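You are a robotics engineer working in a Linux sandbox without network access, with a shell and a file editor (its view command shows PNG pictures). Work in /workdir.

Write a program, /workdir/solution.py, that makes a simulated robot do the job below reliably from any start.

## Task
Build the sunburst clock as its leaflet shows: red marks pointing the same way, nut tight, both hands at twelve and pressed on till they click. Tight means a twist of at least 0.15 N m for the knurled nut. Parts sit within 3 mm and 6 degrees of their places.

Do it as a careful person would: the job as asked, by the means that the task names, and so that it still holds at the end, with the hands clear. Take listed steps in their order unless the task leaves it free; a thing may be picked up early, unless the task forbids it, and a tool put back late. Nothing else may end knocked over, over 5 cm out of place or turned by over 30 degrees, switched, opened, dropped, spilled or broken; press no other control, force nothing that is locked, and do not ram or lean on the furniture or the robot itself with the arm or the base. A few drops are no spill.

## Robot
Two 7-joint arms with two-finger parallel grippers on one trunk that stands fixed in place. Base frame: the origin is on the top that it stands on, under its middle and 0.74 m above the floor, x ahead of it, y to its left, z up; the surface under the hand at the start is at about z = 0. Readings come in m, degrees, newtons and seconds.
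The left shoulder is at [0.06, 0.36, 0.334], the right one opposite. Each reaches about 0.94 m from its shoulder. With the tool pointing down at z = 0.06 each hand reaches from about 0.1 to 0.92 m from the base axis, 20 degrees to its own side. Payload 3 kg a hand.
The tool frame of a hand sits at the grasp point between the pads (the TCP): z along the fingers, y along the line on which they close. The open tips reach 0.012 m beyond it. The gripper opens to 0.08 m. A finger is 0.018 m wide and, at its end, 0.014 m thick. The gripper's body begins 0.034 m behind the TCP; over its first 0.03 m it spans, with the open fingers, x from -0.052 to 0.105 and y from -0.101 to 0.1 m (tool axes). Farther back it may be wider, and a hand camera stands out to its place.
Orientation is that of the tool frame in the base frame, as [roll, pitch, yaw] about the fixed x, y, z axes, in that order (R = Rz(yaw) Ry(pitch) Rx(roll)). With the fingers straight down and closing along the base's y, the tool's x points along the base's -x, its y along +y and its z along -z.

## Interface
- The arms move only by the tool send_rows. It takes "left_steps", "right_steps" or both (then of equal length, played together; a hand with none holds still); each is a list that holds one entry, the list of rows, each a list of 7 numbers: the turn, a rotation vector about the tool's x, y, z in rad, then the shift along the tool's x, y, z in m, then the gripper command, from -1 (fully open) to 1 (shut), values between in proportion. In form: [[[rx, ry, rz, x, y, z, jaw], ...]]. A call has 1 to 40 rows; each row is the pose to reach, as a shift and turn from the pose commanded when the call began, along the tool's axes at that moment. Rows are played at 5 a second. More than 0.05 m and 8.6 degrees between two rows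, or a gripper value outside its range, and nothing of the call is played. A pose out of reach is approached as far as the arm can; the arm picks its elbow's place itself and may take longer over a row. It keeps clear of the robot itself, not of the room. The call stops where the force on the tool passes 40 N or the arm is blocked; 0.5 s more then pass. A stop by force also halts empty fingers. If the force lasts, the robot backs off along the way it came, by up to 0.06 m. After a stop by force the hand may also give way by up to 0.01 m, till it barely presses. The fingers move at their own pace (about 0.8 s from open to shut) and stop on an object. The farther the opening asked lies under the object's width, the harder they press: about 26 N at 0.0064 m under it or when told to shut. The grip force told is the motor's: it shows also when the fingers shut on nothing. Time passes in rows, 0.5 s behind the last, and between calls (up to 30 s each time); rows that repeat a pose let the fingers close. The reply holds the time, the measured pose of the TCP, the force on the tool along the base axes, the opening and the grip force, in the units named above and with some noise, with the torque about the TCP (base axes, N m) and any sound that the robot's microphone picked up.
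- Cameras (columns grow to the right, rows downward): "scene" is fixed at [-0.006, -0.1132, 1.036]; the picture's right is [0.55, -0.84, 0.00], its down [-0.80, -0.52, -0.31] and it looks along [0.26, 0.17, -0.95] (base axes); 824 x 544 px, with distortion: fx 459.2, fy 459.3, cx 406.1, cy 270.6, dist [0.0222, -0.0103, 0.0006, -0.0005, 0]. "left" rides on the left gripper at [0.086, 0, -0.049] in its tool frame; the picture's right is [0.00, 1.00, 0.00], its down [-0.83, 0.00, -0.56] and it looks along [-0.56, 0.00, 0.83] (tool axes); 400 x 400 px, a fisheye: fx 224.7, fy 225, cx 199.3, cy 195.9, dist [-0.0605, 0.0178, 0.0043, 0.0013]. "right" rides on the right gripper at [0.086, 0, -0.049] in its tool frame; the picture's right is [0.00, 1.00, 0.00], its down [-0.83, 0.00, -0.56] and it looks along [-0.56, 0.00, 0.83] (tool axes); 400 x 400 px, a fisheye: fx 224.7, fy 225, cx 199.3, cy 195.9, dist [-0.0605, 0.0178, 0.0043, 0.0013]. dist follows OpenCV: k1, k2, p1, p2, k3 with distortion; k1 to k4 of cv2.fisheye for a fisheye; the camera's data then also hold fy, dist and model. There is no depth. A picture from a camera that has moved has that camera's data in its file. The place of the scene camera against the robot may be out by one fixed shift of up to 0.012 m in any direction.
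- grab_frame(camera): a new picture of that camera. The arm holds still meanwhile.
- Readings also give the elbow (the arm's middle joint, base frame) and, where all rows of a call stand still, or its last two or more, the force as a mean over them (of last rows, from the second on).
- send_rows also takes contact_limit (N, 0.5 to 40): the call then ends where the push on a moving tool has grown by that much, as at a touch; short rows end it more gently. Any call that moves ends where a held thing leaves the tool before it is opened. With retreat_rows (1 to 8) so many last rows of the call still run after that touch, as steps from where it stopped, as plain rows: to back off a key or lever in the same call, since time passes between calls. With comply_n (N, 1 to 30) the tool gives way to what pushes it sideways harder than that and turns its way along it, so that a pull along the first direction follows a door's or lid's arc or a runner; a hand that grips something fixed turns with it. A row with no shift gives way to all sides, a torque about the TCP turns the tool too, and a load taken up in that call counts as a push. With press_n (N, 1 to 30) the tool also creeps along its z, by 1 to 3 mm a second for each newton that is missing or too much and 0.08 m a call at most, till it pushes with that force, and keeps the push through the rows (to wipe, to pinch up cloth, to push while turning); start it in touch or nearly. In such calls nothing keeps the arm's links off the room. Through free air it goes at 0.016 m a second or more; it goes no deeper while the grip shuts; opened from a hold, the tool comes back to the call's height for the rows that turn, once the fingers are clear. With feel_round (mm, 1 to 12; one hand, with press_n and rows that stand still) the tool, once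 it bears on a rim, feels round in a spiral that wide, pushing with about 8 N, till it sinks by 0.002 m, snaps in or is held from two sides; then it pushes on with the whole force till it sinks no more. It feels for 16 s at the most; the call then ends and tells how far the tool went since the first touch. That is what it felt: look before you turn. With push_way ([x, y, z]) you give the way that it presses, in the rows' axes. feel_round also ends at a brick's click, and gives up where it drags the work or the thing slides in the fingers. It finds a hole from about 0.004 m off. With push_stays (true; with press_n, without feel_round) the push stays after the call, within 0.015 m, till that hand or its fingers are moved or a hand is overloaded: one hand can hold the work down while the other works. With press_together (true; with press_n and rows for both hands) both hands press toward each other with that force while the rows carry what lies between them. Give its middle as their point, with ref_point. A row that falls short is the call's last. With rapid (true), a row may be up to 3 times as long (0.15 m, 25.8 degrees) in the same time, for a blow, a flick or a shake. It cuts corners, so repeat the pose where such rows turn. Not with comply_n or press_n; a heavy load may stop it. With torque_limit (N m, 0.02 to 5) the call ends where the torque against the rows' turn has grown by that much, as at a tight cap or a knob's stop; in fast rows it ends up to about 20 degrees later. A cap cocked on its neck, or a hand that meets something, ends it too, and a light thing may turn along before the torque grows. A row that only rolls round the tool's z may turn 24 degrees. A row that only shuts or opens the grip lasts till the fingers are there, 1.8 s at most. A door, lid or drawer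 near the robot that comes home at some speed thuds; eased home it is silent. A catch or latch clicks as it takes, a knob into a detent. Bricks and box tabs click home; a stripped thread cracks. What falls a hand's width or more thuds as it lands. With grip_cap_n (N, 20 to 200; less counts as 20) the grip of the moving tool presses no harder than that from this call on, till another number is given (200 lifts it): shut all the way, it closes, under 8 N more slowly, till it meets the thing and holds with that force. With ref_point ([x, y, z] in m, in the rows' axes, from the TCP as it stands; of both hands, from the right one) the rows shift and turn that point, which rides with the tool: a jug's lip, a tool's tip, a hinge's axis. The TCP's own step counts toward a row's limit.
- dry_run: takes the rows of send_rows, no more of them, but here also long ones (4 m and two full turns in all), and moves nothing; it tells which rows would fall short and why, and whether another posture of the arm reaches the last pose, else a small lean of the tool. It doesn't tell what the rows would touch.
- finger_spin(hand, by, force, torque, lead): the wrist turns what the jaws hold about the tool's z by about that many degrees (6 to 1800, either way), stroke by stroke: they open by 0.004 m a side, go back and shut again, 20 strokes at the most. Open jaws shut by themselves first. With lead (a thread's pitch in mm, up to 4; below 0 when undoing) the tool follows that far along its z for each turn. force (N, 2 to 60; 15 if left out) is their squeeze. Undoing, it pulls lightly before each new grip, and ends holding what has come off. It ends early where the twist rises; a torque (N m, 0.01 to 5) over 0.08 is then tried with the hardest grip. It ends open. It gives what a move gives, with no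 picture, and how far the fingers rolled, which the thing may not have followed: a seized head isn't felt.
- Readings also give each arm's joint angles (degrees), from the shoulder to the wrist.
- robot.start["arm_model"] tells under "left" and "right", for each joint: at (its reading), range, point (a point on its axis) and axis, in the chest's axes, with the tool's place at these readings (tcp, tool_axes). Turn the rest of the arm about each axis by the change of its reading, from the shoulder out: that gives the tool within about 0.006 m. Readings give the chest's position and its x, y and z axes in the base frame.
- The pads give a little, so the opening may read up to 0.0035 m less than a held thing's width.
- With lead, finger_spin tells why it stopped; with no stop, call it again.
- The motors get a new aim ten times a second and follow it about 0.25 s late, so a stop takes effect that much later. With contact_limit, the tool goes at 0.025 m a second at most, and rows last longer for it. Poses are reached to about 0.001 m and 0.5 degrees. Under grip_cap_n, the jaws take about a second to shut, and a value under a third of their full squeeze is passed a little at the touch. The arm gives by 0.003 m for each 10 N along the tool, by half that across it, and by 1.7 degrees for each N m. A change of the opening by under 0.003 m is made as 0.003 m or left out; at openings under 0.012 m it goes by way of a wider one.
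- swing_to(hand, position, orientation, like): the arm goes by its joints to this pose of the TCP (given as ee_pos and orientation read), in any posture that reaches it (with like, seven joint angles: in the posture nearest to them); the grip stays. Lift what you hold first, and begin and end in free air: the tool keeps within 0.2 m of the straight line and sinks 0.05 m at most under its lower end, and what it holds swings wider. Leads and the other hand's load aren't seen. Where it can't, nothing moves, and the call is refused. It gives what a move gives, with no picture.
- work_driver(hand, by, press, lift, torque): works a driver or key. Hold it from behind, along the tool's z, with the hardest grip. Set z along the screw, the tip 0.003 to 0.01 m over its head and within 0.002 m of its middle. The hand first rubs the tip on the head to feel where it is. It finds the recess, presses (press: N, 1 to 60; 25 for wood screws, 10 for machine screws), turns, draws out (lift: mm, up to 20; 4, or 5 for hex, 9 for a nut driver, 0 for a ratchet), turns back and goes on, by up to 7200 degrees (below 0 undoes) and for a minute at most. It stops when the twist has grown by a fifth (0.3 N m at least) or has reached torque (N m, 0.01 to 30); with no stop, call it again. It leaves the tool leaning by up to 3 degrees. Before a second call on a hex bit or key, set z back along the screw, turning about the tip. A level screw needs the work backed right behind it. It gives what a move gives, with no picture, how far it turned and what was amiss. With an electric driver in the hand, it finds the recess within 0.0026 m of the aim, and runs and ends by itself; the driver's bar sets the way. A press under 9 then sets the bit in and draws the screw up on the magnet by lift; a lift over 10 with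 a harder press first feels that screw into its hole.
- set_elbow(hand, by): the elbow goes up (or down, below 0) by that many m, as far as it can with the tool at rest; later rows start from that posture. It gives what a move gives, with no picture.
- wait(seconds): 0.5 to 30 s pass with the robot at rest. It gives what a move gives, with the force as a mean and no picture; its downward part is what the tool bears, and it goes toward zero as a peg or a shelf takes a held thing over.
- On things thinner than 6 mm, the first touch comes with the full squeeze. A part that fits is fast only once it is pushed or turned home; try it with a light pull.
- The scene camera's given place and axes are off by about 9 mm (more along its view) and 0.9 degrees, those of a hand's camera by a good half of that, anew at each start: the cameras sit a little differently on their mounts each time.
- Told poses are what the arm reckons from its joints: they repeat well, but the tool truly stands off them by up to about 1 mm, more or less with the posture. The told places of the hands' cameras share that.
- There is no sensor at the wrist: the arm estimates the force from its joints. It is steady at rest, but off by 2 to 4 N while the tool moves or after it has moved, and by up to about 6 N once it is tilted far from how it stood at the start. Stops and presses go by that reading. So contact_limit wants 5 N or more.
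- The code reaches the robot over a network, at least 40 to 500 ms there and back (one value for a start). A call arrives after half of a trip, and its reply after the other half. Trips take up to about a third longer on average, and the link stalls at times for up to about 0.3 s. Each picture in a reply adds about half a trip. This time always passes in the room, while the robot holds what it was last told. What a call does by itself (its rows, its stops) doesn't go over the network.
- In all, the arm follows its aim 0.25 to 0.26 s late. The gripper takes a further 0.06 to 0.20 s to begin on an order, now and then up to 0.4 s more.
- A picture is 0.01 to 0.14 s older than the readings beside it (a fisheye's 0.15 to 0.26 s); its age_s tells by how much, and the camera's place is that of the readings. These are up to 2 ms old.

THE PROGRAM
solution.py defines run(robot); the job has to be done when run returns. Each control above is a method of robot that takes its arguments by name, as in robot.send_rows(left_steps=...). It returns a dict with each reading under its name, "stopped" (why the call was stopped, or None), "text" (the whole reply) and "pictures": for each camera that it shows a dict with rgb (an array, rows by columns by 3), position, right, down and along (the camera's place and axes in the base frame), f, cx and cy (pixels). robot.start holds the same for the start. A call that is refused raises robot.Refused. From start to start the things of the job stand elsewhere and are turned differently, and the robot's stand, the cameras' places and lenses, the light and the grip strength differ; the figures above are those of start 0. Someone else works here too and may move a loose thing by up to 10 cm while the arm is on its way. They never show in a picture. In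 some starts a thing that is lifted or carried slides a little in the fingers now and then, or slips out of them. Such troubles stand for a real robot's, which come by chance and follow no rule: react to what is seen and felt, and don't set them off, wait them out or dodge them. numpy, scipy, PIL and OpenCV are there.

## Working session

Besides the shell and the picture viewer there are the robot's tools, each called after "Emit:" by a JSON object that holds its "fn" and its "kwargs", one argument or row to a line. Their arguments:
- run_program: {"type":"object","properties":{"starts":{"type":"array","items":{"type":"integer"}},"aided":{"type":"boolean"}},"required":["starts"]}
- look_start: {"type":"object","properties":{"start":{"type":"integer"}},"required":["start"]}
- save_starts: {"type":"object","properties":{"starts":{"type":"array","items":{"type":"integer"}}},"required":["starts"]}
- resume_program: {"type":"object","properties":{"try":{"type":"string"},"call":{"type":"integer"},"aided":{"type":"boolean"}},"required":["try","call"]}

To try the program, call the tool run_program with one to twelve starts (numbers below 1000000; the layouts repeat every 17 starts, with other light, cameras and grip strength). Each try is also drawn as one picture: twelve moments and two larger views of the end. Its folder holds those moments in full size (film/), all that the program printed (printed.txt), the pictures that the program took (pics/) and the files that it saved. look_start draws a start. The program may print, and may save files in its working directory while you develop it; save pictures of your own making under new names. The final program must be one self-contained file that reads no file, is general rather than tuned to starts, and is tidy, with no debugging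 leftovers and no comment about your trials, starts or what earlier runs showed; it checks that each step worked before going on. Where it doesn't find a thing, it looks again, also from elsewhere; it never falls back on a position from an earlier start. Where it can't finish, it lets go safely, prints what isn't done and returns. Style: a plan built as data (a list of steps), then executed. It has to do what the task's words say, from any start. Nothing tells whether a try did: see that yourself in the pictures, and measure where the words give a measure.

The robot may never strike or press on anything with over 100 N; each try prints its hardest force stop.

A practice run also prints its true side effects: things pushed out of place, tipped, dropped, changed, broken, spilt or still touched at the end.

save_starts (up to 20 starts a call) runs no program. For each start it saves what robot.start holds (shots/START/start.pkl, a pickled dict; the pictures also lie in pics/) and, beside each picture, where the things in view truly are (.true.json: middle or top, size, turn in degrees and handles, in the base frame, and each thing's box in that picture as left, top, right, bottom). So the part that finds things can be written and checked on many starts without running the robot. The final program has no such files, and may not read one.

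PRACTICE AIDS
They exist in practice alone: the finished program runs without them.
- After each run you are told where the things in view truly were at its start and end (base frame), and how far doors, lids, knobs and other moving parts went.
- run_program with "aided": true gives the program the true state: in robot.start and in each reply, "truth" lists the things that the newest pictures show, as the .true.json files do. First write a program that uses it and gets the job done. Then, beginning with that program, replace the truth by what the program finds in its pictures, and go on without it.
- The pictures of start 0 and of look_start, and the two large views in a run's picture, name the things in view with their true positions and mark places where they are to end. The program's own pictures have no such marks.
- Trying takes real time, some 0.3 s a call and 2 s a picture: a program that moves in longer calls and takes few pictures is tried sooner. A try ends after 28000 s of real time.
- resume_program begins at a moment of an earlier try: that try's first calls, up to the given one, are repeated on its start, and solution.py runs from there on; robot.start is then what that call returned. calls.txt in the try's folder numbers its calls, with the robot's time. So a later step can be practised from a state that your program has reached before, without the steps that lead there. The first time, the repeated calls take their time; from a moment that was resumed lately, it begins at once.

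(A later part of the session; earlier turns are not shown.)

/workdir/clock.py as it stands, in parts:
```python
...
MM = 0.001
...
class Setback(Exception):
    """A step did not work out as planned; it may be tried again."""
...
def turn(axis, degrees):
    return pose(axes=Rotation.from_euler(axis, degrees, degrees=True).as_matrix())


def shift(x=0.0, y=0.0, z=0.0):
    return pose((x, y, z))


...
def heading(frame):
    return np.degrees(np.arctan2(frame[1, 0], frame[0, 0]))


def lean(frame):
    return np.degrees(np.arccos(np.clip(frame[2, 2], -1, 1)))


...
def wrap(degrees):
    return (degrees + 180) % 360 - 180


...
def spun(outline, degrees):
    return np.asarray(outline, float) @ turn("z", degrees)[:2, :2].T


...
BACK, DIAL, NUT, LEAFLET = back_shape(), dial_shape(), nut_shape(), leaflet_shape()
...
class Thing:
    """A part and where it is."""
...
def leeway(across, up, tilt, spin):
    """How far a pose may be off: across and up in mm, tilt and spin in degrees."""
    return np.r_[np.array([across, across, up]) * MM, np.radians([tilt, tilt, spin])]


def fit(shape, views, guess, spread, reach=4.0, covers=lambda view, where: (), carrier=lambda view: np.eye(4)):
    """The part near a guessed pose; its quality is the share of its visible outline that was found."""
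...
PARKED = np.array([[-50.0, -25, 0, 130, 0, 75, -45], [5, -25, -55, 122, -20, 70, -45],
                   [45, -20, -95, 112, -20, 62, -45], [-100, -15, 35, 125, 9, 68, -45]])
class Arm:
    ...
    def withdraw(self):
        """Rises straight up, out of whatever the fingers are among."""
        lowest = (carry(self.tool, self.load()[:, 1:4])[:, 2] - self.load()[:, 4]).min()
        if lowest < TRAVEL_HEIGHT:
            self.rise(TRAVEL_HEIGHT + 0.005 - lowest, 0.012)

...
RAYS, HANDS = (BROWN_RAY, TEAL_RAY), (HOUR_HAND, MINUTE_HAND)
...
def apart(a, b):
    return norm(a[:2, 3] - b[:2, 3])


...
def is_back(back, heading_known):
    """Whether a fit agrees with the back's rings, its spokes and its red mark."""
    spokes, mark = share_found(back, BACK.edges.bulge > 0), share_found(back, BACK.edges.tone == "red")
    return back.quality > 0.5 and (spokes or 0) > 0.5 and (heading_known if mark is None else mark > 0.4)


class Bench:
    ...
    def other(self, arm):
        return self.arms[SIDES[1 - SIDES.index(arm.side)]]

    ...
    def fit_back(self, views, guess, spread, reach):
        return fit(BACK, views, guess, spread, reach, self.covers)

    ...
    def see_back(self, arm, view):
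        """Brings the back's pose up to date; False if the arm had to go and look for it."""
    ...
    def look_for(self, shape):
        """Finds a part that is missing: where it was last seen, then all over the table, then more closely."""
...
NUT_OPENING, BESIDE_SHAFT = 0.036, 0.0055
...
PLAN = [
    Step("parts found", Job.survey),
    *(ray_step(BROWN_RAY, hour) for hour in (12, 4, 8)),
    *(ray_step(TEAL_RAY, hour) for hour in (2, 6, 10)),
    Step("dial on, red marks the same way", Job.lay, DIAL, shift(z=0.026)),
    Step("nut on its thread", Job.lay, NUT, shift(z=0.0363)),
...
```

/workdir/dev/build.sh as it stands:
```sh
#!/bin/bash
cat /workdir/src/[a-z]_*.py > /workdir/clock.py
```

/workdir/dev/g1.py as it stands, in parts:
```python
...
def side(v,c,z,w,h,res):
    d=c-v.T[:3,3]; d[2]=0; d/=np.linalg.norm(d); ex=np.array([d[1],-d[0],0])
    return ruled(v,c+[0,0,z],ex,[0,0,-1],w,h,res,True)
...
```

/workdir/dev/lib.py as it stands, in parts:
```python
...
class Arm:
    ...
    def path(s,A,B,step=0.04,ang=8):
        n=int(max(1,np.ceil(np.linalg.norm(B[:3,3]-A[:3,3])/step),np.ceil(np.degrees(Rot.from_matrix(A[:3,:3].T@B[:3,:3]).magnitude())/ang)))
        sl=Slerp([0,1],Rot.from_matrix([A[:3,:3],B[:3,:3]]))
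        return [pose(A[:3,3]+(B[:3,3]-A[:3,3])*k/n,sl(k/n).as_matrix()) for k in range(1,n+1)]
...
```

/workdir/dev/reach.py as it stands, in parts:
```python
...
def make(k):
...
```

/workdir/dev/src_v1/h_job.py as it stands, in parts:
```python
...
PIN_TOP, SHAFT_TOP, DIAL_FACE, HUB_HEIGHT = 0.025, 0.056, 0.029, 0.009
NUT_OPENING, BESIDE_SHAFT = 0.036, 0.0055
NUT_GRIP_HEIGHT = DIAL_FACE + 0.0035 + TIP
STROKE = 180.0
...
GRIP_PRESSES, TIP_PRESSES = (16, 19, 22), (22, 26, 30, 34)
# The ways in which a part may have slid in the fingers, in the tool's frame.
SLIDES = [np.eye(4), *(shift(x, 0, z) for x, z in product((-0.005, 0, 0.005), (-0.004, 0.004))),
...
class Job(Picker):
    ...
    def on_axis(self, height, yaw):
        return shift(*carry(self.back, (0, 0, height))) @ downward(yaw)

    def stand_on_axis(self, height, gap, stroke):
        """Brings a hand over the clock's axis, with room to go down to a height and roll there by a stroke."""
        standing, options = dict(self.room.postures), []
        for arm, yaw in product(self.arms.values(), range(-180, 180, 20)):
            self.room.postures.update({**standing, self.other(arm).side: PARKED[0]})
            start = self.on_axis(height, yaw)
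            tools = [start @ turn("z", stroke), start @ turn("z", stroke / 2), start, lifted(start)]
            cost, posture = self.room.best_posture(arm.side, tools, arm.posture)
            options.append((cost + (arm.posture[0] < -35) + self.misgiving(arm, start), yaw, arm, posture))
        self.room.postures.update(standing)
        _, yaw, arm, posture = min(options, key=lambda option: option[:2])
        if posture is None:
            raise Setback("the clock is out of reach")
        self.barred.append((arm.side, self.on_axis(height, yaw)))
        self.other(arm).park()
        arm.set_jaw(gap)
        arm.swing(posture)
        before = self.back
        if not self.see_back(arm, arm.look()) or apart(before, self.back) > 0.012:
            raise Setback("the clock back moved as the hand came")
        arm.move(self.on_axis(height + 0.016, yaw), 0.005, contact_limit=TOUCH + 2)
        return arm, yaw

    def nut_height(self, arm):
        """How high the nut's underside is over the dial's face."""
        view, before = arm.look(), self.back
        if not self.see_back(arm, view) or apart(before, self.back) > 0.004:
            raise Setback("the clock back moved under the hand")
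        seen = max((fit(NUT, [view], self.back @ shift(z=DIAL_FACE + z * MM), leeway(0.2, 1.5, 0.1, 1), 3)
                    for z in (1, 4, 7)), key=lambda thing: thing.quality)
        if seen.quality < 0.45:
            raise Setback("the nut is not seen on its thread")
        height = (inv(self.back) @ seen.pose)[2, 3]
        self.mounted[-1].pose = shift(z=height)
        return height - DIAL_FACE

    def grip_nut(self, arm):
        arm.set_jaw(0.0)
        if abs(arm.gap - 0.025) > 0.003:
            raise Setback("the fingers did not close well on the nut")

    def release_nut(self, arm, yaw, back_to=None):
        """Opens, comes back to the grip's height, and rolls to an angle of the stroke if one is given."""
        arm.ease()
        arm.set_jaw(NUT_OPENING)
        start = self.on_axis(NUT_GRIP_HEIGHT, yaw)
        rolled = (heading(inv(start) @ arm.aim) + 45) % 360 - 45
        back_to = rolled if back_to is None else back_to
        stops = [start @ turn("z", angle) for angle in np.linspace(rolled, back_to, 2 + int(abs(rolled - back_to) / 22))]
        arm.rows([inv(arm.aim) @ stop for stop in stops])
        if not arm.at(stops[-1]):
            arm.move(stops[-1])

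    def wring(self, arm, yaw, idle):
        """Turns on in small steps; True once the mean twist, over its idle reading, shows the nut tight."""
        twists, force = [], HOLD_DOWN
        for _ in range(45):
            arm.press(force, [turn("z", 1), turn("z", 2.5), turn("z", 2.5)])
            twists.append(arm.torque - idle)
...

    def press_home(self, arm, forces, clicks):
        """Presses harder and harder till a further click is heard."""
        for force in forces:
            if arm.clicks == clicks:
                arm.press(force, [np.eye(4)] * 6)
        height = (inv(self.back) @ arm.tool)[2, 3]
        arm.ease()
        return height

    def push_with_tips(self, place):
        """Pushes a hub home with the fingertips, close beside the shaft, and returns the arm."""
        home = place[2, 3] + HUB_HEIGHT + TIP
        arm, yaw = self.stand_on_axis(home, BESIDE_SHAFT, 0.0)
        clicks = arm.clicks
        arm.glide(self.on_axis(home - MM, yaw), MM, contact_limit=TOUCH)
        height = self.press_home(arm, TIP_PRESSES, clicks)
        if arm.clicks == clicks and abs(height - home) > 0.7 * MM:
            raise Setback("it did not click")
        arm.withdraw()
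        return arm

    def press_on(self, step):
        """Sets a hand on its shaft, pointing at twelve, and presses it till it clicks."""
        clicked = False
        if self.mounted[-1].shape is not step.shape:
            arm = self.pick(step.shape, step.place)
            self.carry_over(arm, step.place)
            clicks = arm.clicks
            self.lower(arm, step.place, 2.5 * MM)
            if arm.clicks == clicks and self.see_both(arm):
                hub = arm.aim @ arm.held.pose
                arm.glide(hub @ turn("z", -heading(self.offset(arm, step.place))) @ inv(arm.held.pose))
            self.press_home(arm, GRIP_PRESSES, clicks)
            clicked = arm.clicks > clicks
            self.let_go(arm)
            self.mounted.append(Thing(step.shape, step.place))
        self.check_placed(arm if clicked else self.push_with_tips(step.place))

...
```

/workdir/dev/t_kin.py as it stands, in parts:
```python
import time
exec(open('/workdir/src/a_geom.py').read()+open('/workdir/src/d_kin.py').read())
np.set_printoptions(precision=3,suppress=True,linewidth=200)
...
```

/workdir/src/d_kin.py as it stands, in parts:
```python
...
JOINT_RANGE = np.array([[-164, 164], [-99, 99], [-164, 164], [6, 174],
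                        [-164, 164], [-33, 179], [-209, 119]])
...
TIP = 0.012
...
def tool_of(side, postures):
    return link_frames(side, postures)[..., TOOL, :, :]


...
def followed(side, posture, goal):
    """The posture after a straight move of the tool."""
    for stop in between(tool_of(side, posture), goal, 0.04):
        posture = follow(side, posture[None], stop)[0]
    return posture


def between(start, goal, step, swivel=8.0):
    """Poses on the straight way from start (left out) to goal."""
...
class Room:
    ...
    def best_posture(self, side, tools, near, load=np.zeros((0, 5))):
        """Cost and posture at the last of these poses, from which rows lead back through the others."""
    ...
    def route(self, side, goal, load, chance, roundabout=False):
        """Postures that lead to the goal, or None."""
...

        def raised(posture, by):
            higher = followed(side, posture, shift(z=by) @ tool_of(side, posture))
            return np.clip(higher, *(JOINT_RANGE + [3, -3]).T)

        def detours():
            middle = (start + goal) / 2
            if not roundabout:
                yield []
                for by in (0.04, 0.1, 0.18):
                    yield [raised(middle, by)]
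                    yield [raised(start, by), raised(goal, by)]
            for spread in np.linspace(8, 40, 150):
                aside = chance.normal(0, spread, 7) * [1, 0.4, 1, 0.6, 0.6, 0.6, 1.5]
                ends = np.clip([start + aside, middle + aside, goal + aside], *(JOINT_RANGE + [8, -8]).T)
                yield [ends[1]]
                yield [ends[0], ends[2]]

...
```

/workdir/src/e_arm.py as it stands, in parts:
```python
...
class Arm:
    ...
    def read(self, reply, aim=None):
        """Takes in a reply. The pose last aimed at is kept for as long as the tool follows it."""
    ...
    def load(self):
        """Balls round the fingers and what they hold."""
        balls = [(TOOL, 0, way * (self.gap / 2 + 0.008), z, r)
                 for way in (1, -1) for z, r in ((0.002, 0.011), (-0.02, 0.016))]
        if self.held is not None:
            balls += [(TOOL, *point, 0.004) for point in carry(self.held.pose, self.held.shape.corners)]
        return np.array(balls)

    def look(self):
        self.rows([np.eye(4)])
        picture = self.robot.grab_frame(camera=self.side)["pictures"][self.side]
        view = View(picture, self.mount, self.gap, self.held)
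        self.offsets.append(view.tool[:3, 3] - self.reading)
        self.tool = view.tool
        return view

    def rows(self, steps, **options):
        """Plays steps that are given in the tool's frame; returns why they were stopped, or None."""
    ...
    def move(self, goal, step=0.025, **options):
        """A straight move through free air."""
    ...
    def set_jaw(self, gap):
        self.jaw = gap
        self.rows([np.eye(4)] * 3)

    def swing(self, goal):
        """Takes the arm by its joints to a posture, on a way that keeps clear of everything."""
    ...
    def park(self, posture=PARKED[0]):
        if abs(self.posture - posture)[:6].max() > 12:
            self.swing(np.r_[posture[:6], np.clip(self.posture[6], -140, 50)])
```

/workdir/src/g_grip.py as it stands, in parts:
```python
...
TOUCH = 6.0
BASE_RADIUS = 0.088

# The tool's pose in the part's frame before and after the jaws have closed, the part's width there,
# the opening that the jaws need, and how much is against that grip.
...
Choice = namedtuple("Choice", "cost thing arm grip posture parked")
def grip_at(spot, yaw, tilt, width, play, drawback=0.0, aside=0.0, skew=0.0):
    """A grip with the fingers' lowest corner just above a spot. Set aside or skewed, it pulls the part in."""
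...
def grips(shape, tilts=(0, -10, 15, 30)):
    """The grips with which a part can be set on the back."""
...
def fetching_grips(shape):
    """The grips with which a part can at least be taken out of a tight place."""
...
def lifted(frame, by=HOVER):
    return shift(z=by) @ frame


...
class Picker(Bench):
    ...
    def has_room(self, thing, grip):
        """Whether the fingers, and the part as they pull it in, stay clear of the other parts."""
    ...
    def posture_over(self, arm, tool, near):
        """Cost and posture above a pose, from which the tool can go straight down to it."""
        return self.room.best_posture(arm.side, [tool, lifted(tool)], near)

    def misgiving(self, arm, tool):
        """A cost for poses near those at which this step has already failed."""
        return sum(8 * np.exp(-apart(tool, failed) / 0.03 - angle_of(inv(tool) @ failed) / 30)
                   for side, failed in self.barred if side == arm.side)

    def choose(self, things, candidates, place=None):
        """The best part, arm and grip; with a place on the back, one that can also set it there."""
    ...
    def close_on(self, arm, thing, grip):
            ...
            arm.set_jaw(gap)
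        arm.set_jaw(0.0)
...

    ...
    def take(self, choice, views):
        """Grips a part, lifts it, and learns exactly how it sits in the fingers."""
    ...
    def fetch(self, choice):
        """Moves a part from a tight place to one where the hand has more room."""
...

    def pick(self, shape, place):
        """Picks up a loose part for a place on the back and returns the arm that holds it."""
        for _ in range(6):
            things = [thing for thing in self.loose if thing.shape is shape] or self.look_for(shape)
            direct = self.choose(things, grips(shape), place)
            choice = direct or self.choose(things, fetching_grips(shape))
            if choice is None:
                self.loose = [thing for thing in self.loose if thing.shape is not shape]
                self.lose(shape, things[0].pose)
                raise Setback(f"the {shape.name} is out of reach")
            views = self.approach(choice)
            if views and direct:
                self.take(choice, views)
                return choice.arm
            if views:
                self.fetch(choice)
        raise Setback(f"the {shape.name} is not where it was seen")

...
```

```bash
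cd /workdir; python - <<'E'
k='src/d_kin.py'
s=open(k).read()
old=s[s.index("        def raised(posture, by):"):s.index("                aside = chance.normal")]
new='''        def moved(posture, x, z):
            there = followed(side, posture, shift(x, 0, z) @ tool_of(side, posture))
            return np.clip(there, *(JOINT_RANGE + [3, -3]).T)

        def detours():
            middle = (start + goal) / 2
            if not roundabout:
                yield []
                for way in ((0, 0.04), (0, 0.1), (0, 0.18), (-0.12, 0.1), (-0.25, 0.1)):
                    yield [moved(middle, *way)]
                    yield [moved(start, *way), moved(goal, *way)]
            for spread in np.linspace(8, 45, 400):
'''
s=s.replace(old,new); open(k,'w').write(s)

k='src/g_grip.py'
s=open(k).read()
old=s[s.index("        for _ in range(6):\n            things ="):s.index("            if choice is None:\n                self.loose = [thing")]
new='''        fetched = False
        for _ in range(6):
            things = [thing for thing in self.loose if thing.shape is shape] or self.look_for(shape)
            choice = direct = self.choose(things, grips(shape), place)
            if direct is None or (direct.cost > STRAINED and not fetched):
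                detour = self.choose(things, fetching_grips(shape))
                if detour and (direct is None or detour.cost + 4 < direct.cost):
                    choice = detour
'''
s=s.replace(old,new)
s=s.replace('''            if views and direct:
                self.take(choice, views)
                return choice.arm
            if views:
                self.fetch(choice)
''','''            if views and choice is direct:
                self.take(choice, views)
                return choice.arm
            if views:
                self.fetch(choice)
                fetched = True
''')
s=s.replace("BASE_RADIUS = 0.088\n","BASE_RADIUS = 0.088\nSTRAINED = 9.0\n")
open(k,'w').write(s)

k='src/h_job.py'
s=open(k).read()
old=s[s.index("NUT_GRIP_HEIGHT ="):s.index("# The ways in which a part may have slid")]
new='''NUT_GRIP_HEIGHT = DIAL_FACE + 0.003 + TIP
STROKE, THREAD_PITCH = 90.0, 1.2 * MM
TIGHT = 0.24
BALL_REACH = 0.1328
BALL_GRIPS = [grip_at((*spun((BALL_REACH, 0), angle), 0.001), angle + 180, tilt, 0.0136, 0.011)
              for angle, tilt in product(range(30, 360, 60), (-8, -15))]
GRIP_PRESS, TIP_PRESSES = 19, (22, 26, 30, 34)
'''
s=s.replace(old,new)
old=s[s.index("    def stand_on_axis("):s.index("    def nut_height(")]
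new='''    def stand_for(self, arm, height, stroke):
        """Cost, yaw and posture over the clock's axis, with room to go down to a height and roll by a stroke."""
        options = []
        for yaw in range(-180, 180, 15):
            start = self.on_axis(height, yaw)
            cost, posture = self.room.best_posture(arm.side, [start @ turn("z", stroke), start, lifted(start)], arm.posture)
            options.append((cost + self.misgiving(arm, start), yaw, posture))
        return min(options, key=lambda option: option[:2])

    def check_back(self, arm, allowed):
        before = self.back
        if not self.see_back(arm, arm.look()) or apart(before, self.back) > allowed:
            raise Setback("the clock back moved as the hand came")

    def stand_on_axis(self, arm, height, gap, stroke):
        """Brings a hand over the clock's axis, a little above a height; returns its yaw."""
        _, yaw, posture = self.stand_for(arm, height, stroke)
        if posture is None:
            raise Setback("the clock is out of reach")
        self.barred.append((arm.side, self.on_axis(height, yaw)))
        arm.set_jaw(gap)
        arm.swing(posture)
        self.check_back(arm, 0.012)
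        arm.move(self.on_axis(height + 0.016, yaw), 0.005, contact_limit=TOUCH + 2)
        return yaw

    def choose_ball(self):
        """The arm, grip and posture for holding the clock that leave the other arm most room at the nut."""
        best = Choice(np.inf, Thing(BACK, self.back), None, None, None, PARKED[0])
        standing = dict(self.room.postures)
        for arm, grip in product(self.arms.values(), BALL_GRIPS):
            self.room.postures.update({**standing, self.other(arm).side: PARKED[0]})
            tool = self.back @ grip.tool
            cost, posture = self.posture_over(arm, tool, arm.posture)
            cost += self.misgiving(arm, tool)
            if cost < best.cost and self.has_room(best.thing, grip):
                self.room.postures[arm.side] = followed(arm.side, posture, tool)
                cost += self.stand_for(self.other(arm), NUT_GRIP_HEIGHT, STROKE)[0]
                if cost < best.cost:
                    best = best._replace(cost=cost, arm=arm, grip=grip, posture=posture)
        self.room.postures.update(standing)
        if best.arm is None:
            raise Setback("the clock is out of reach")
        return best

    def steady_clock(self):
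        """Takes hold of one of the clock's balls, so that it cannot turn with the nut; returns that arm."""
        _, _, arm, grip, posture, parked = self.choose_ball()
        self.barred.append((arm.side, self.back @ grip.tool))
        self.other(arm).park(parked)
        arm.set_jaw(grip.opening)
        arm.swing(posture)
        self.check_back(arm, 0.012)
        arm.move(lifted(self.back @ grip.tool, 0.02), 0.005, contact_limit=TOUCH + 2)
        self.check_back(arm, 0.004)
        self.close_on(arm, Thing(BACK, self.back), grip)
        return arm

'''
s=s.replace(old,new)
old=s[s.index("    def nut_height("):s.index("    def press_home(")]
new='''    def nut_height(self, arm):
        """How high the nut's underside is over the dial's face."""
        view = arm.look()
        back = self.fit_back([view], self.back, leeway(2, 1, 0.3, 1), 6)
        if not is_back(back, True) or apart(back.pose, self.back) > 0.004:
            raise Setback("the clock back moved under the hand")
        seen = max((fit(NUT, [view], back.pose @ shift(z=DIAL_FACE + z * MM), leeway(0.2, 1.5, 0.1, 1), 3)
                    for z in (1, 4, 7)), key=lambda thing: thing.quality)
        if seen.quality < 0.45:
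            raise Setback("the nut is not seen on its thread")
        height = (inv(back.pose) @ seen.pose)[2, 3]
        self.mounted[-1].pose = shift(z=height)
        return height - DIAL_FACE

    def grip_nut(self, arm):
        arm.set_jaw(0.0)
        if abs(arm.gap - 0.025) > 0.003:
            raise Setback("the fingers did not close well on the nut")

    def screw(self, arm, start, angle, rows):
        """Rolls the hand to an angle of the stroke, following the thread."""
        goal = start @ turn("z", angle) @ shift(z=THREAD_PITCH * angle / 360)
        stopped = arm.rows([inv(arm.aim) @ stop for stop in between(arm.aim, goal, 0.01, 23.0)] + [inv(arm.aim) @ goal] * rows)
        if stopped:
            raise Setback(f"the hand was stopped at the nut ({stopped})")

    def twist_on(self, holder, reply):
        """The clockwise twist on the clock, from the force that its ball puts on the hand that holds it."""
        return np.cross(reply[holder.side + "_mean force"], holder.tool[:3, 3] - self.back[:3, 3])[2]

    def tighten(self, step):
        """Runs the nut down its thread, stroke by stroke, and turns it tight."""
        raise NotImplementedError

'''
s=s.replace(old,new)
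s=s.replace('''    def push_with_tips(self, place):
        """Pushes a hub home with the fingertips, close beside the shaft, and returns the arm."""
        home = place[2, 3] + HUB_HEIGHT + TIP
        arm, yaw = self.stand_on_axis(home, BESIDE_SHAFT, 0.0)
''','''    def push_with_tips(self, place):
        """Pushes a hub home with the fingertips, close beside the shaft, and returns the arm."""
        home = place[2, 3] + HUB_HEIGHT + TIP
        arm = min(self.arms.values(), key=lambda arm: apart(arm.tool, self.back))
        self.other(arm).park()
        yaw = self.stand_on_axis(arm, home, BESIDE_SHAFT, 0.0)
''')
s=s.replace("self.press_home(arm, GRIP_PRESSES, clicks)","self.press_home(arm, [GRIP_PRESS], clicks)")
open(k,'w').write(s)
E
bash dev/build.sh; cd dev; cat > t13.py <<'E'
from reach import *
for k in map(int,sys.argv[1:]):
    j=make(k); j.loose=[t for t in j.loose if t.shape in HANDS]; j.mounted=[Thing(s.shape,s.place) for s in PLAN[1:9]]
    t0=time.time()
    try: c=j.choose_ball()
    except Setback as e: print(k,e); continue
    a=c.arm; tool=j.back@c.grip.tool; r1=j.room.route(a.side,c.posture,a.load(),a.chance)
    j.room.postures[a.side]=followed(a.side,c.posture,tool); o=j.other(a); o.gap=.036
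    cost,yaw,p=j.stand_for(o,NUT_GRIP_HEIGHT,STROKE); r2=j.room.route(o.side,p,o.load(),o.chance)
    d=tool[:2,3]-j.back[:2,3]
    print(k,a.side,round(c.cost,1),'ball dir',round(np.degrees(np.arctan2(d[1],d[0]))),'tilt',round(180-lean(tool)),c.posture.round(),'spin',round(cost,1),yaw,p.round(),r1 and len(r1),r2 and len(r2),round(time.time()-t0,1),flush=True)
E
export OMP_NUM_THREADS=1; (python t13.py 0 1 2 3 4 5 6 7 8 > r1.txt 2>&1 &  python t13.py 9 10 11 12 13 14 15 16 > r2.txt 2>&1; wait); cat r1.txt r2.txt
```

```text
0 right 6.7 ball dir -144 tilt 15 [-29. -15. 127. 163. 127.  -2. -63.] spin 2.3 -105 [ 32.   9.  28. 150. -11.  23. -34.] 2 2 3.1
1 the clock is out of reach
2 right 3.8 ball dir -120 tilt 8 [ 51.   6.   5. 166. -25.  -0.  20.] spin 2.3 -75 [ 31.   1.  20. 161.  -1.  18. -24.] 1 1 4.5
3 the clock is out of reach
4 left 5.5 ball dir 114 tilt 15 [ -19.   12.   48.  160. -128.    0.   90.] spin 2.2 165 [  32.    9.   23.  149.   -9.   23. -102.] 3 3 3.1
5 right 4.3 ball dir -107 tilt 15 [ 27.   9.  23. 170. -12. -12. -11.] spin 1.8 -60 [ 31.   1.  20. 160.  -1.  19.  -8.] 1 1 3.7
6 right 3.7 ball dir -85 tilt 15 [  9.  16.  38. 153.  22.   4. -72.] spin 2.2 -45 [ 28.   2.  15. 159.  -1.  19.  -1.] 1 1 4.3
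7 left 4.6 ball dir 153 tilt 15 [107.  14. -34. 163.  39.  -6.   9.] spin 1.9 -165 [   6.   14.   38.  144.  -21.   26. -134.] 1 1 2.8
8 left 4.4 ball dir 149 tilt 8 [ 68.   4. -19. 167. -49.   1.  67.] spin 2.4 -165 [  13.   15.   36.  143.  -20.   26. -129.] 1 1 3.8
9 right 4.2 ball dir -91 tilt 8 [ 30.  10.  27. 162.  -2.   3. -30.] spin 3.1 -45 [ 21.  -8.  36. 170.  16.  17.  -4.] 1 3 4.3
10 the clock is out of reach
11 right 5.1 ball dir -114 tilt 15 [   2.   14.   34.  156. -111.   -0.   79.] spin 2.3 -75 [ 32.   4.  19. 156.  -4.  20. -21.] 1 1 2.9
12 left 5.6 ball dir 93 tilt 15 [ 39.  25.  19. 136.  -2.   7. -29.] spin 4.1 135 [  61.   17.  -47.  144. -152.  -27.   36.] 1 3 2.6
13 right 4.2 ball dir -147 tilt 15 [ 68.  11.  -6. 164.  39. -10. -10.] spin 1.8 -105 [ 35.  16.  10. 136.  -6.  27. -56.] 1 1 2.7
14 right 5.1 ball dir -165 tilt 8 [ 54.  17.  32. 148. 129. -22. -62.] spin 2.3 -120 [ 22.  13.  34. 145. -18.  25. -49.] 1 1 3.9
15 right 4.7 ball dir -126 tilt 15 [ 54.  10.  12. 167.  24. -12. -13.] spin 2.2 -75 [ 28.   4.  19. 156.  -4.  20. -25.] 1 1 4.1
16 left 4.1 ball dir 120 tilt 8 [ 68.   5.  -1. 169.  21.  -2. -15.] spin 2.2 165 [  31.    2.   21.  158.   -3.   19. -110.] 1 1 3.6
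```

```bash
cd /workdir/dev; cat > t14.py <<'E'
from reach import *
for k in map(int,sys.argv[1:]):
    j=make(k); j.loose=[t for t in j.loose if t.shape in HANDS]; j.mounted=[Thing(s.shape,s.place) for s in PLAN[1:9]]
    standing=dict(j.room.postures); print(k,j.back[:2,3]*1e3)
    for arm in j.arms.values():
      for angle in range(30,360,60):
        out=[]
        for yaw,tilt in ((180,0),(180,-8),(180,-15),(160,-10),(200,-10),(0,35),(0,45)):
            j.room.postures.update(standing)
            g=grip_at((*spun((BALL_REACH,0),angle),.001),angle+yaw,tilt,.0136,.011); tool=j.back@g.tool
            c,p=j.posture_over(arm,tool,arm.posture)
            if p is None: out.append('     -     '); continue
            j.room.postures[arm.side]=followed(arm.side,p,tool)
            out.append(f'{c:.1f}/'+'/'.join(f'{j.stand_for(j.other(arm),NUT_GRIP_HEIGHT,st)[0]:.1f}' for st in (90,60)))
        print('  ',arm.side[0],round(wrap(angle+heading(j.back))),' '.join(out))
E
export OMP_NUM_THREADS=1; (python t14.py 1 3 > r1.txt 2>&1 &  python t14.py 10 0 > r2.txt 2>&1; wait); cat r1.txt r2.txt
```

```text
1 [340.8  136.43]
   r 22      -           -           -           -           -           -           -     
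   r 82 1.9/inf/inf 2.1/inf/inf 2.9/inf/inf 2.1/inf/inf 2.7/inf/inf      -           -     
   r 142 2.1/inf/inf      -           -           -           -           -           -     
   r -158 1.1/inf/3.6 1.2/inf/2.7 2.1/inf/2.5 1.5/inf/3.1 1.3/inf/3.0 2.2/inf/2.4      -     
   r -98 0.9/inf/2.4 0.9/inf/1.5 1.5/inf/1.2 1.0/inf/1.9 0.9/inf/1.8 2.8/inf/2.2 3.5/inf/1.2
   r -38 2.2/inf/inf      -           -           -           -           -           -     
   l 22      -           -           -           -           -           -           -     
   l 82 2.2/inf/2.1 1.6/inf/inf 2.0/inf/inf 1.4/inf/inf 1.8/inf/inf 1.9/inf/2.1 2.4/inf/1.0
   l 142 3.8/inf/inf 4.5/inf/inf      -      4.2/inf/inf 5.9/inf/inf      -           -     
   l -158 2.1/inf/inf 2.7/inf/inf 3.2/inf/3.9 2.7/inf/inf 3.2/inf/inf 2.0/inf/inf      -     
   l -98 1.4/inf/inf 1.3/inf/inf 1.7/inf/inf 1.9/inf/inf 1.1/inf/inf 1.5/inf/inf 2.2/inf/inf
   l -38 2.2/inf/inf      -           -           -           -           -           -     
3 [237.74  84.78]
   r 113      -           -           -           -           -           -           -     
   r 173 2.8/inf/inf      -           -           -           -           -           -     
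   r -127 2.6/inf/2.8      -           -      2.5/inf/2.3      -           -           -     
   r -67 1.0/inf/2.8 1.1/inf/1.9 1.6/inf/inf 1.1/inf/2.2 1.0/inf/inf 2.0/inf/2.8 2.6/inf/1.6
   r -7 1.0/inf/inf 1.0/inf/inf 1.4/inf/inf 1.0/inf/inf 1.0/inf/inf 1.6/inf/2.8 2.3/inf/1.7
   r 53 1.3/inf/inf 1.3/inf/inf 1.9/inf/inf 1.4/inf/inf 1.5/inf/inf 2.5/inf/inf 3.9/inf/inf
   l 113      -           -           -           -           -           -           -     
   l 173 4.1/inf/2.7      -           -           -           -           -           -     
   l -127 2.8/inf/inf      -           -      2.6/inf/inf      -           -           -     
   l -67 1.1/inf/inf 1.0/inf/inf 1.5/inf/inf 1.2/inf/inf 1.0/inf/inf 1.5/inf/inf 2.3/inf/inf
   l -7 1.0/inf/inf 0.9/inf/inf 1.3/inf/inf 1.0/inf/inf 0.9/inf/inf 1.3/inf/2.1 2.0/inf/1.1
   l 53 2.2/inf/2.3 1.5/inf/inf 1.9/inf/inf 1.4/inf/inf 1.7/inf/inf 1.7/inf/2.1 2.2/inf/1.0
10 [354.78 100.26]
   r 23 1.6/inf/inf 2.4/inf/inf      -           -      1.7/inf/inf 3.3/inf/inf      -     
   r 83 1.8/inf/inf 1.8/inf/inf 2.5/inf/inf 1.8/inf/inf 2.4/inf/inf 4.2/inf/inf      -     
   r 143 1.8/inf/inf 2.2/inf/inf      -      2.3/inf/inf 1.8/inf/inf      -           -     
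   r -157 1.1/inf/3.1 1.2/inf/2.1 2.2/inf/1.7 1.5/inf/2.5 1.3/inf/2.3 2.3/inf/2.1      -     
   r -97 0.9/inf/2.0 0.9/inf/1.3 1.5/inf/1.0 1.0/inf/1.6 1.0/inf/1.7 2.6/inf/2.1 3.2/inf/1.0
   r -37 1.0/inf/inf 0.9/inf/inf 1.4/inf/inf 1.0/inf/inf 1.3/inf/inf 1.6/inf/2.1 2.3/inf/1.1
   l 23 1.0/inf/inf 1.8/inf/inf      -           -      0.9/inf/inf 1.4/inf/2.1      -     
   l 83 1.6/inf/2.1 1.3/inf/inf 1.9/inf/inf 1.3/inf/inf 1.5/inf/inf 1.9/inf/2.1 2.4/inf/1.0
   l 143 2.6/inf/inf 3.3/inf/inf 5.4/inf/inf 2.8/inf/inf 3.1/inf/inf      -           -     
   l -157 1.4/inf/inf 2.5/inf/inf 2.9/inf/5.3 2.3/inf/inf 2.6/inf/inf 1.8/inf/inf      -     
   l -97 1.4/inf/inf 1.3/inf/inf 1.8/inf/inf 2.0/inf/inf 1.1/inf/inf 1.5/inf/inf 2.3/inf/inf
   l -37 1.1/inf/inf 1.0/inf/inf 1.5/inf/inf 1.1/inf/inf 1.3/inf/inf 1.6/inf/inf 2.5/inf/inf
0 [260.24 -25.92]
   r -144 2.9/inf/inf 3.1/inf/inf 4.4/2.3/1.2 3.2/inf/2.1 3.1/inf/inf      -           -     
   r -84 2.8/inf/inf 2.3/inf/inf 2.5/inf/inf 2.7/inf/1.8 2.0/inf/inf 2.6/inf/2.1 3.1/inf/1.0
   r -24      -           -           -           -           -           -           -     
   r 36      -           -           -           -           -           -           -     
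   r 96 1.3/inf/inf 1.2/inf/inf 1.7/inf/inf 1.2/inf/inf 1.5/inf/inf 1.7/inf/inf 2.6/inf/inf
   r 156 3.0/inf/inf 3.9/inf/inf      -           -           -           -           -     
   l -144 2.0/inf/inf 2.2/inf/inf 2.3/inf/inf 3.0/inf/inf 1.4/inf/inf 1.7/inf/inf 2.5/inf/2.2
   l -84 1.3/inf/inf 1.3/inf/inf 1.8/inf/inf 1.5/inf/inf 1.3/inf/inf 2.4/inf/inf 4.7/inf/inf
   l -24      -           -           -           -           -           -           -     
   l 36      -           -           -           -           -           -           -     
   l 96 1.8/inf/2.0 2.3/inf/inf 2.8/inf/inf 1.9/inf/inf 2.7/inf/1.6 3.2/inf/2.1 3.8/inf/1.1
   l 156 2.9/inf/inf 3.5/inf/inf      -           -           -           -           -     
```

```bash
cd /workdir; python - <<'E'
k='src/h_job.py'
s=open(k).read()
s=s.replace("STROKE, THREAD_PITCH = 90.0, 1.2 * MM","STROKE, THREAD_PITCH = 60.0, 1.2 * MM")
old=s[s.index("BALL_GRIPS ="):s.index("GRIP_PRESS, TIP")]
s=s.replace(old,'''BALL_GRIPS = [grip_at((*spun((BALL_REACH, 0), angle), 0.001), angle + yaw, tilt, 0.0136, 0.011)
              for angle, (yaw, tilt) in product(range(30, 360, 60), ((180, -8), (180, -15), (0, 35), (0, 45)))]
''')
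open(k,'w').write(s)
E
bash dev/build.sh; cat > dev/tight1.py <<'E'
import spy
from spy import C,log,np
from clock import *
def tighten(self,step):
    holder=self.steady_clock(); arm=self.other(holder); print('holder',holder.side,holder.gap,holder.posture,holder.force)
    yaw=self.stand_on_axis(arm,NUT_GRIP_HEIGHT,NUT_OPENING,STROKE)
    start=self.on_axis(NUT_GRIP_HEIGHT,yaw)
    arm.move(start,0.002,contact_limit=TOUCH+1)
    tw=lambda: round(self.twist_on(holder,arm.reply),3)
    def yaws():
        T={t['name']:t for t in arm.robot.truth}; return T['clock back']['yaw'],T['knurled nut']['yaw']
    def stroke(steps):
        self.grip_nut(arm); out=[tw()]; own=[arm.torque]
        for a in steps:
            self.screw(arm,start,a,3); out.append(tw()); own.append(arm.torque)
            if out[-1]-idle>0.45: break
        arm.set_jaw(NUT_OPENING); out.append(tw()); self.screw(arm,start,0,2); out.append(tw())
        return out,own
    h=self.nut_height(arm); arm.rows([np.eye(4)]*5); idle=tw(); print('height',h,'idle',idle,yaws())
    while h>1.5*MM:
        for _ in range(int(np.clip((h-1.2*MM)/THREAD_PITCH*6,1,12))): print(*stroke([60]))
        h=self.nut_height(arm); print('height',h,yaws())
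    n=0
    for _ in range(12):
        out,own=stroke(range(10,61,10)); print(out,own); h=self.nut_height(arm); print('height',h,yaws())
        n+=max(out)-idle>0.12
        if n==3: break
    arm.withdraw(); holder.set_jaw(.025); holder.withdraw()
def run(robot):
    C.PLAN[9]=C.PLAN[9]._replace(action=tighten); C.ATTEMPTS=1
    spy.run(robot,'/workdir/runs/015_start7/state8.pkl',9,9)
E
cat > solution.py <<'E'
import sys; sys.path[:0]=['/workdir','/workdir/dev']
import tight1
def run(robot): tight1.run(robot)
E
```

```text
(no output)
```

Emit:
{"fn": "resume_program", "kwargs": {
  "try": "015_start7",
  "call": 350,
  "aided": true
}}

```text
start 7: the program ran to its end; ended at 530 s after 16 calls; force stops 0; side effects: none; picture: runs/021_start7/film.png
truly, at the start (base frame, m): clock back middle [0.386, -0.025, 0.028], turned -87.0 degrees; long brown ray middle [0.324, 0.226, 0.014], turned 104.0 degrees; long brown ray middle [0.414, 0.252, 0.014], turned 106.0 degrees; long brown ray middle [0.504, 0.278, 0.014], turned 108.0 degrees; short teal ray middle [0.372, 0.226, 0.014], turned 104.0 degrees; short teal ray middle [0.463, 0.252, 0.014], turned 106.0 degrees; short teal ray middle [0.553, 0.278, 0.014], turned 108.0 degrees; clock dial middle [0.281, -0.414, 0.007], turned -122.0 degrees; knurled nut middle [0.212, -0.057, 0.005], turned 163.0 degrees; short hour hand middle [0.152, -0.151, 0.005], turned 2.0 degrees; long minute hand middle [0.315, -0.24, 0.005], turned 7.0 degrees; clock leaflet middle [0.655, -0.076, 0.133], turned -91.0 degrees; ray rest middle [0.436, 0.249, 0.005], turned -74.0 degrees; star middle [0.29, 0.4, 0.035], turned -90.0 degrees; yellow peg light middle [0.309, 0.447, 0.025], turned -150.0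 degrees; red peg light middle [0.271, 0.447, 0.025], turned -150.0 degrees
truly, at the end (base frame, m): clock back middle [0.385, -0.025, 0.028], turned -87.0 degrees; long brown ray middle [0.323, 0.053, 0.022], turned 123.0 degrees; long brown ray middle [0.332, -0.11, 0.022], turned -117.0 degrees; long brown ray middle [0.468, -0.021, 0.022], turned 3.0 degrees; short teal ray middle [0.418, -0.092, 0.022], turned -57.0 degrees; short teal ray middle [0.294, -0.03, 0.022], turned -177.0 degrees; short teal ray middle [0.411, 0.045, 0.022], turned 63.0 degrees; clock dial middle [0.374, -0.025, 0.033], turned -87.0 degrees; knurled nut middle [0.374, -0.026, 0.041], turned 167.0 degrees; short hour hand middle [0.152, -0.151, 0.005], turned 2.0 degrees; long minute hand middle [0.315, -0.24, 0.005], turned 7.0 degrees; tree base middle [0.335, 0.7, 0.026], turned -90.0 degrees; yellow peg light middle [0.309, 0.555, 0.025], turned 90.0 degrees; red peg light middle [0.271, 0.555, 0.025], turned 90.0 degrees; yellow peg light middle [0.309, 0.519, 0.025], turned 130.0 degrees; red peg light middle [0.271, 0.519, 0.025], turned 130.0 degrees
nut tight: the clock back moved as the hand came
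GAVE UP at nut tight
```

```bash
cd /workdir; cat runs/021_start7/log.txt | cut -c1-200; ls runs/021_start7/pics
```

```text
== 9 nut tight call 0 t=0 real=0
   fit#7 see_back clock back q=0.79 n=166 d=[ 0.34 -1.51  0.06  0.28  0.1   0.4 ] at=[374.3  -26.92  -0.49]
 #8 steady_clock l {'contact_limit': 8.0} z=36.0 F=[0.2, 0.9, 0.7] T=0.09 gap=0.0244/0.0 
   fit#10 see_back clock back q=0.47 n=79 d=[1.37 1.81 0.6  0.26 0.13 0.33] at=[375.56 -25.03   0.12]
   fit#10 seek_back clock back q=0.40 n=81 d=[ 0.92  3.13  0.34  0.23  0.28 -1.91] at=[374.93 -26.71   0.34]
   fit#10 seek_back clock back q=0.13 n=44 d=[-0.3   1.1  -0.68 -0.07  0.02  0.14] at=[ 380.14 -115.79   -0.68]
   fit#10 seek_back clock back q=0.07 n=32 d=[-0.77  0.48 -0.18 -0.03 -0.01  0.34] at=[ 349.44 -149.66   -0.18]
   fit#10 seek_back clock back q=0.44 n=81 d=[ 0.21  0.49 -0.16  0.2   0.04  0.1 ] at=[375.11 -26.21   0.18]
   fit#10 seek_back clock back q=0.43 n=79 d=[-0.02  0.01 -0.04 -0.   -0.03 -0.05] at=[374.91 -26.72   0.31]
   fit#10 seek_back clock back q=0.43 n=75 d=[ 0.   -0.02 -0.04  0.02  0.01 -0.05] at=[374.91 -26.72   0.31]
   fit#10 seek_back clock back q=0.41 n=79 d=[ 0.02  0.05 -0.05 -0.03 -0.01 -0.04] at=[374.88 -26.73   0.3 ]
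   fit#10 seek_back clock back q=0.42 n=74 d=[ 0.06 -0.02 -0.05 -0.01  0.03 -0.05] at=[374.89 -26.76   0.29]
   fit#10 seek_back clock back q=0.43 n=84 d=[ 0.02  0.01 -0.04 -0.02  0.01 -0.05] at=[374.91 -26.72   0.31]
   fit#14 seek_back clock back q=0.84 n=306 d=[-0.81  0.89 -0.46  0.1   0.07  0.51] at=[373.45 -26.07  -0.46]
   fit#14 seek_back clock back q=0.12 n=322 d=[ 0.79 -2.47  1.96  0.12 -0.11 -0.26] at=[365.45 -62.5    1.96]
   fit#14 seek_back clock back q=0.84 n=307 d=[ 0.   -0.02 -0.02  0.05  0.02  0.01] at=[373.45 -26.09  -0.49]
399_left.json
399_left.png
402_left.json
402_left.png
406_left.json
406_left.png
```

```bash
cd /workdir; python - <<'E'
k='src/h_job.py'
s=open(k).read()
s=s.replace('''        arm.move(lifted(self.back @ grip.tool, 0.02), 0.005, contact_limit=TOUCH + 2)
        self.check_back(arm, 0.004)
''','''        arm.move(lifted(self.back @ grip.tool, 0.026), 0.005, contact_limit=TOUCH + 2)
''')
s=s.replace('''    def check_back(self, arm, allowed):
        before = self.back
        if not self.see_back(arm, arm.look()) or apart(before, self.back) > allowed:''','''    def check_back(self, arm):
        before = self.back
        if not self.see_back(arm, arm.look()) or apart(before, self.back) > 0.012:''')
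s=s.replace("self.check_back(arm, 0.012)","self.check_back(arm)")
open(k,'w').write(s)
E
bash dev/build.sh
```

```text
(no output)
```

Emit:
{"fn": "resume_program", "kwargs": {
  "try": "015_start7",
  "call": 350,
  "aided": true
}}

```text
start 7: the program ran to its end; ended at 849 s after 234 calls; force stops 0; side effects: none; picture: runs/022_start7/film.png
truly, at the start (base frame, m): clock back middle [0.386, -0.025, 0.028], turned -87.0 degrees; long brown ray middle [0.324, 0.226, 0.014], turned 104.0 degrees; long brown ray middle [0.414, 0.252, 0.014], turned 106.0 degrees; long brown ray middle [0.504, 0.278, 0.014], turned 108.0 degrees; short teal ray middle [0.372, 0.226, 0.014], turned 104.0 degrees; short teal ray middle [0.463, 0.252, 0.014], turned 106.0 degrees; short teal ray middle [0.553, 0.278, 0.014], turned 108.0 degrees; clock dial middle [0.281, -0.414, 0.007], turned -122.0 degrees; knurled nut middle [0.212, -0.057, 0.005], turned 163.0 degrees; short hour hand middle [0.152, -0.151, 0.005], turned 2.0 degrees; long minute hand middle [0.315, -0.24, 0.005], turned 7.0 degrees; clock leaflet middle [0.655, -0.076, 0.133], turned -91.0 degrees; ray rest middle [0.436, 0.249, 0.005], turned -74.0 degrees; star middle [0.29, 0.4, 0.035], turned -90.0 degrees; yellow peg light middle [0.309, 0.447, 0.025], turned -150.0 degrees; red peg light middle [0.271, 0.447, 0.025], turned -150.0 degrees
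truly, at the end (base frame, m): clock back middle [0.384, -0.025, 0.028], turned -87.0 degrees; long brown ray middle [0.322, 0.053, 0.022], turned 123.0 degrees; long brown ray middle [0.332, -0.11, 0.022], turned -117.0 degrees; long brown ray middle [0.468, -0.021, 0.022], turned 3.0 degrees; short teal ray middle [0.418, -0.093, 0.022], turned -57.0 degrees; short teal ray middle [0.294, -0.03, 0.022], turned -177.0 degrees; short teal ray middle [0.41, 0.045, 0.022], turned 64.0 degrees; clock dial middle [0.374, -0.025, 0.032], turned -87.0 degrees; knurled nut middle [0.374, -0.026, 0.033], turned 139.0 degrees; short hour hand middle [0.152, -0.151, 0.005], turned 2.0 degrees; long minute hand middle [0.315, -0.24, 0.005], turned 7.0 degrees; ray rest middle [0.436, 0.249, 0.005], turned -74.0 degrees; clock leaflet middle [0.655, -0.076, 0.133], turned -91.0 degrees; star middle [0.29, 0.4, 0.035], turned -90.0 degrees; yellow peg light middle [0.309, 0.447, 0.025], turned -150.0 degrees; red peg light middle [0.271, 0.447, 0.025], turned -150.0 degrees
 np.float64(0.203), np.float64(0.175), np.float64(0.158)] [-0.02, -0.05]
[np.float64(0.165), np.float64(0.188), np.float64(0.112), np.float64(0.142)] [-0.12, -0.08]
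[np.float64(0.16), np.float64(0.225), np.float64(0.208), np.float64(0.186)] [-0.04, 0.02]
[np.float64(0.201), np.float64(0.236), np.float64(0.214), np.float64(0.204)] [-0.17, -0.03]
[np.float64(0.207), np.float64(0.258), np.float64(0.226), np.float64(0.205)] [-0.01, -0.04]
[np.float64(0.198), np.float64(0.219), np.float64(0.214), np.float64(0.188)] [-0.1, -0.09]
[np.float64(0.193), np.float64(0.241), np.float64(0.223), np.float64(0.212)] [-0.02, -0.1]
height 0.001232920845899918 (-87.0, 45.0)
[np.float64(0.231), np.float64(0.2), np.float64(0.178), np.float64(0.206), np.float64(0.184), np.float64(0.178), np.float64(0.173), np.float64(0.166), np.float64(0.179)] [-0.03, -0.1, 0.04, -0.06, 0.03, 0.03, 0.02]
height 0.001019330719220956 (-87.0, -15.0)
[np.float64(0.193), np.float64(0.196), np.float64(0.191), np.float64(0.184), np.float64(0.191), np.float64(0.188), np.float64(0.172), np.float64(0.151), np.float64(0.173)] [-0.1, 0.01, -0.1, -0.02, -0.04, -0.07, 0.02]
height 0.0008321053346112446 (-87.0, -75.0)
[np.float64(0.196), np.float64(0.211), np.float64(0.2), np.float64(0.205), np.float64(0.204), np.float64(0.208), np.float64(0.209), np.float64(0.204), np.float64(0.21)] [-0.14, -0.12, 0.0, 0.01, -0.04, -0.07, -0.09]
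height 0.0006176745357919164 (-87.0, -134.0)
[np.float64(0.212), np.float64(0.231), np.float64(0.216), np.float64(0.208), np.float64(0.219), np.float64(0.214), np.float64(0.235), np.float64(0.225), np.float64(0.201)] [0.04, 0.08, -0.05, -0.07, 0.02, 0.06, -0.04]
height 0.00047730881776169784 (-87.0, 166.0)
[np.float64(0.192), np.float64(0.281), np.float64(0.337), np.float64(0.393), np.float64(0.343), np.float64(0.265), np.float64(0.373), np.float64(0.277), np.float64(0.176)] [-0.01, 0.03, 0.03, 0.13, -0.04, -0.15, 0.19]
height 0.000369058191502427 (-87.0, 140.0)
[np.float64(0.252), np.float64(0.342), np.float64(0.28), np.float64(0.434), np.float64(0.427), np.float64(0.322), np.float64(0.39), np.float64(0.293), np.float64(0.169)] [-0.04, -0.03, -0.14, 0.13, 0.0, -0.03, 0.0]
height 0.0003846626550683546 (-87.0, 140.0)
[np.float64(0.196), np.float64(0.289), np.float64(0.224), np.float64(0.345), np.float64(0.349), np.float64(0.289), np.float64(0.358), np.float64(0.252), np.float64(0.161)] [-0.01, -0.11, -0.12, 0.11, 0.08, 0.02, 0.0]
height 0.00036548985489799624 (-87.0, 139.0)
done 994 s
```

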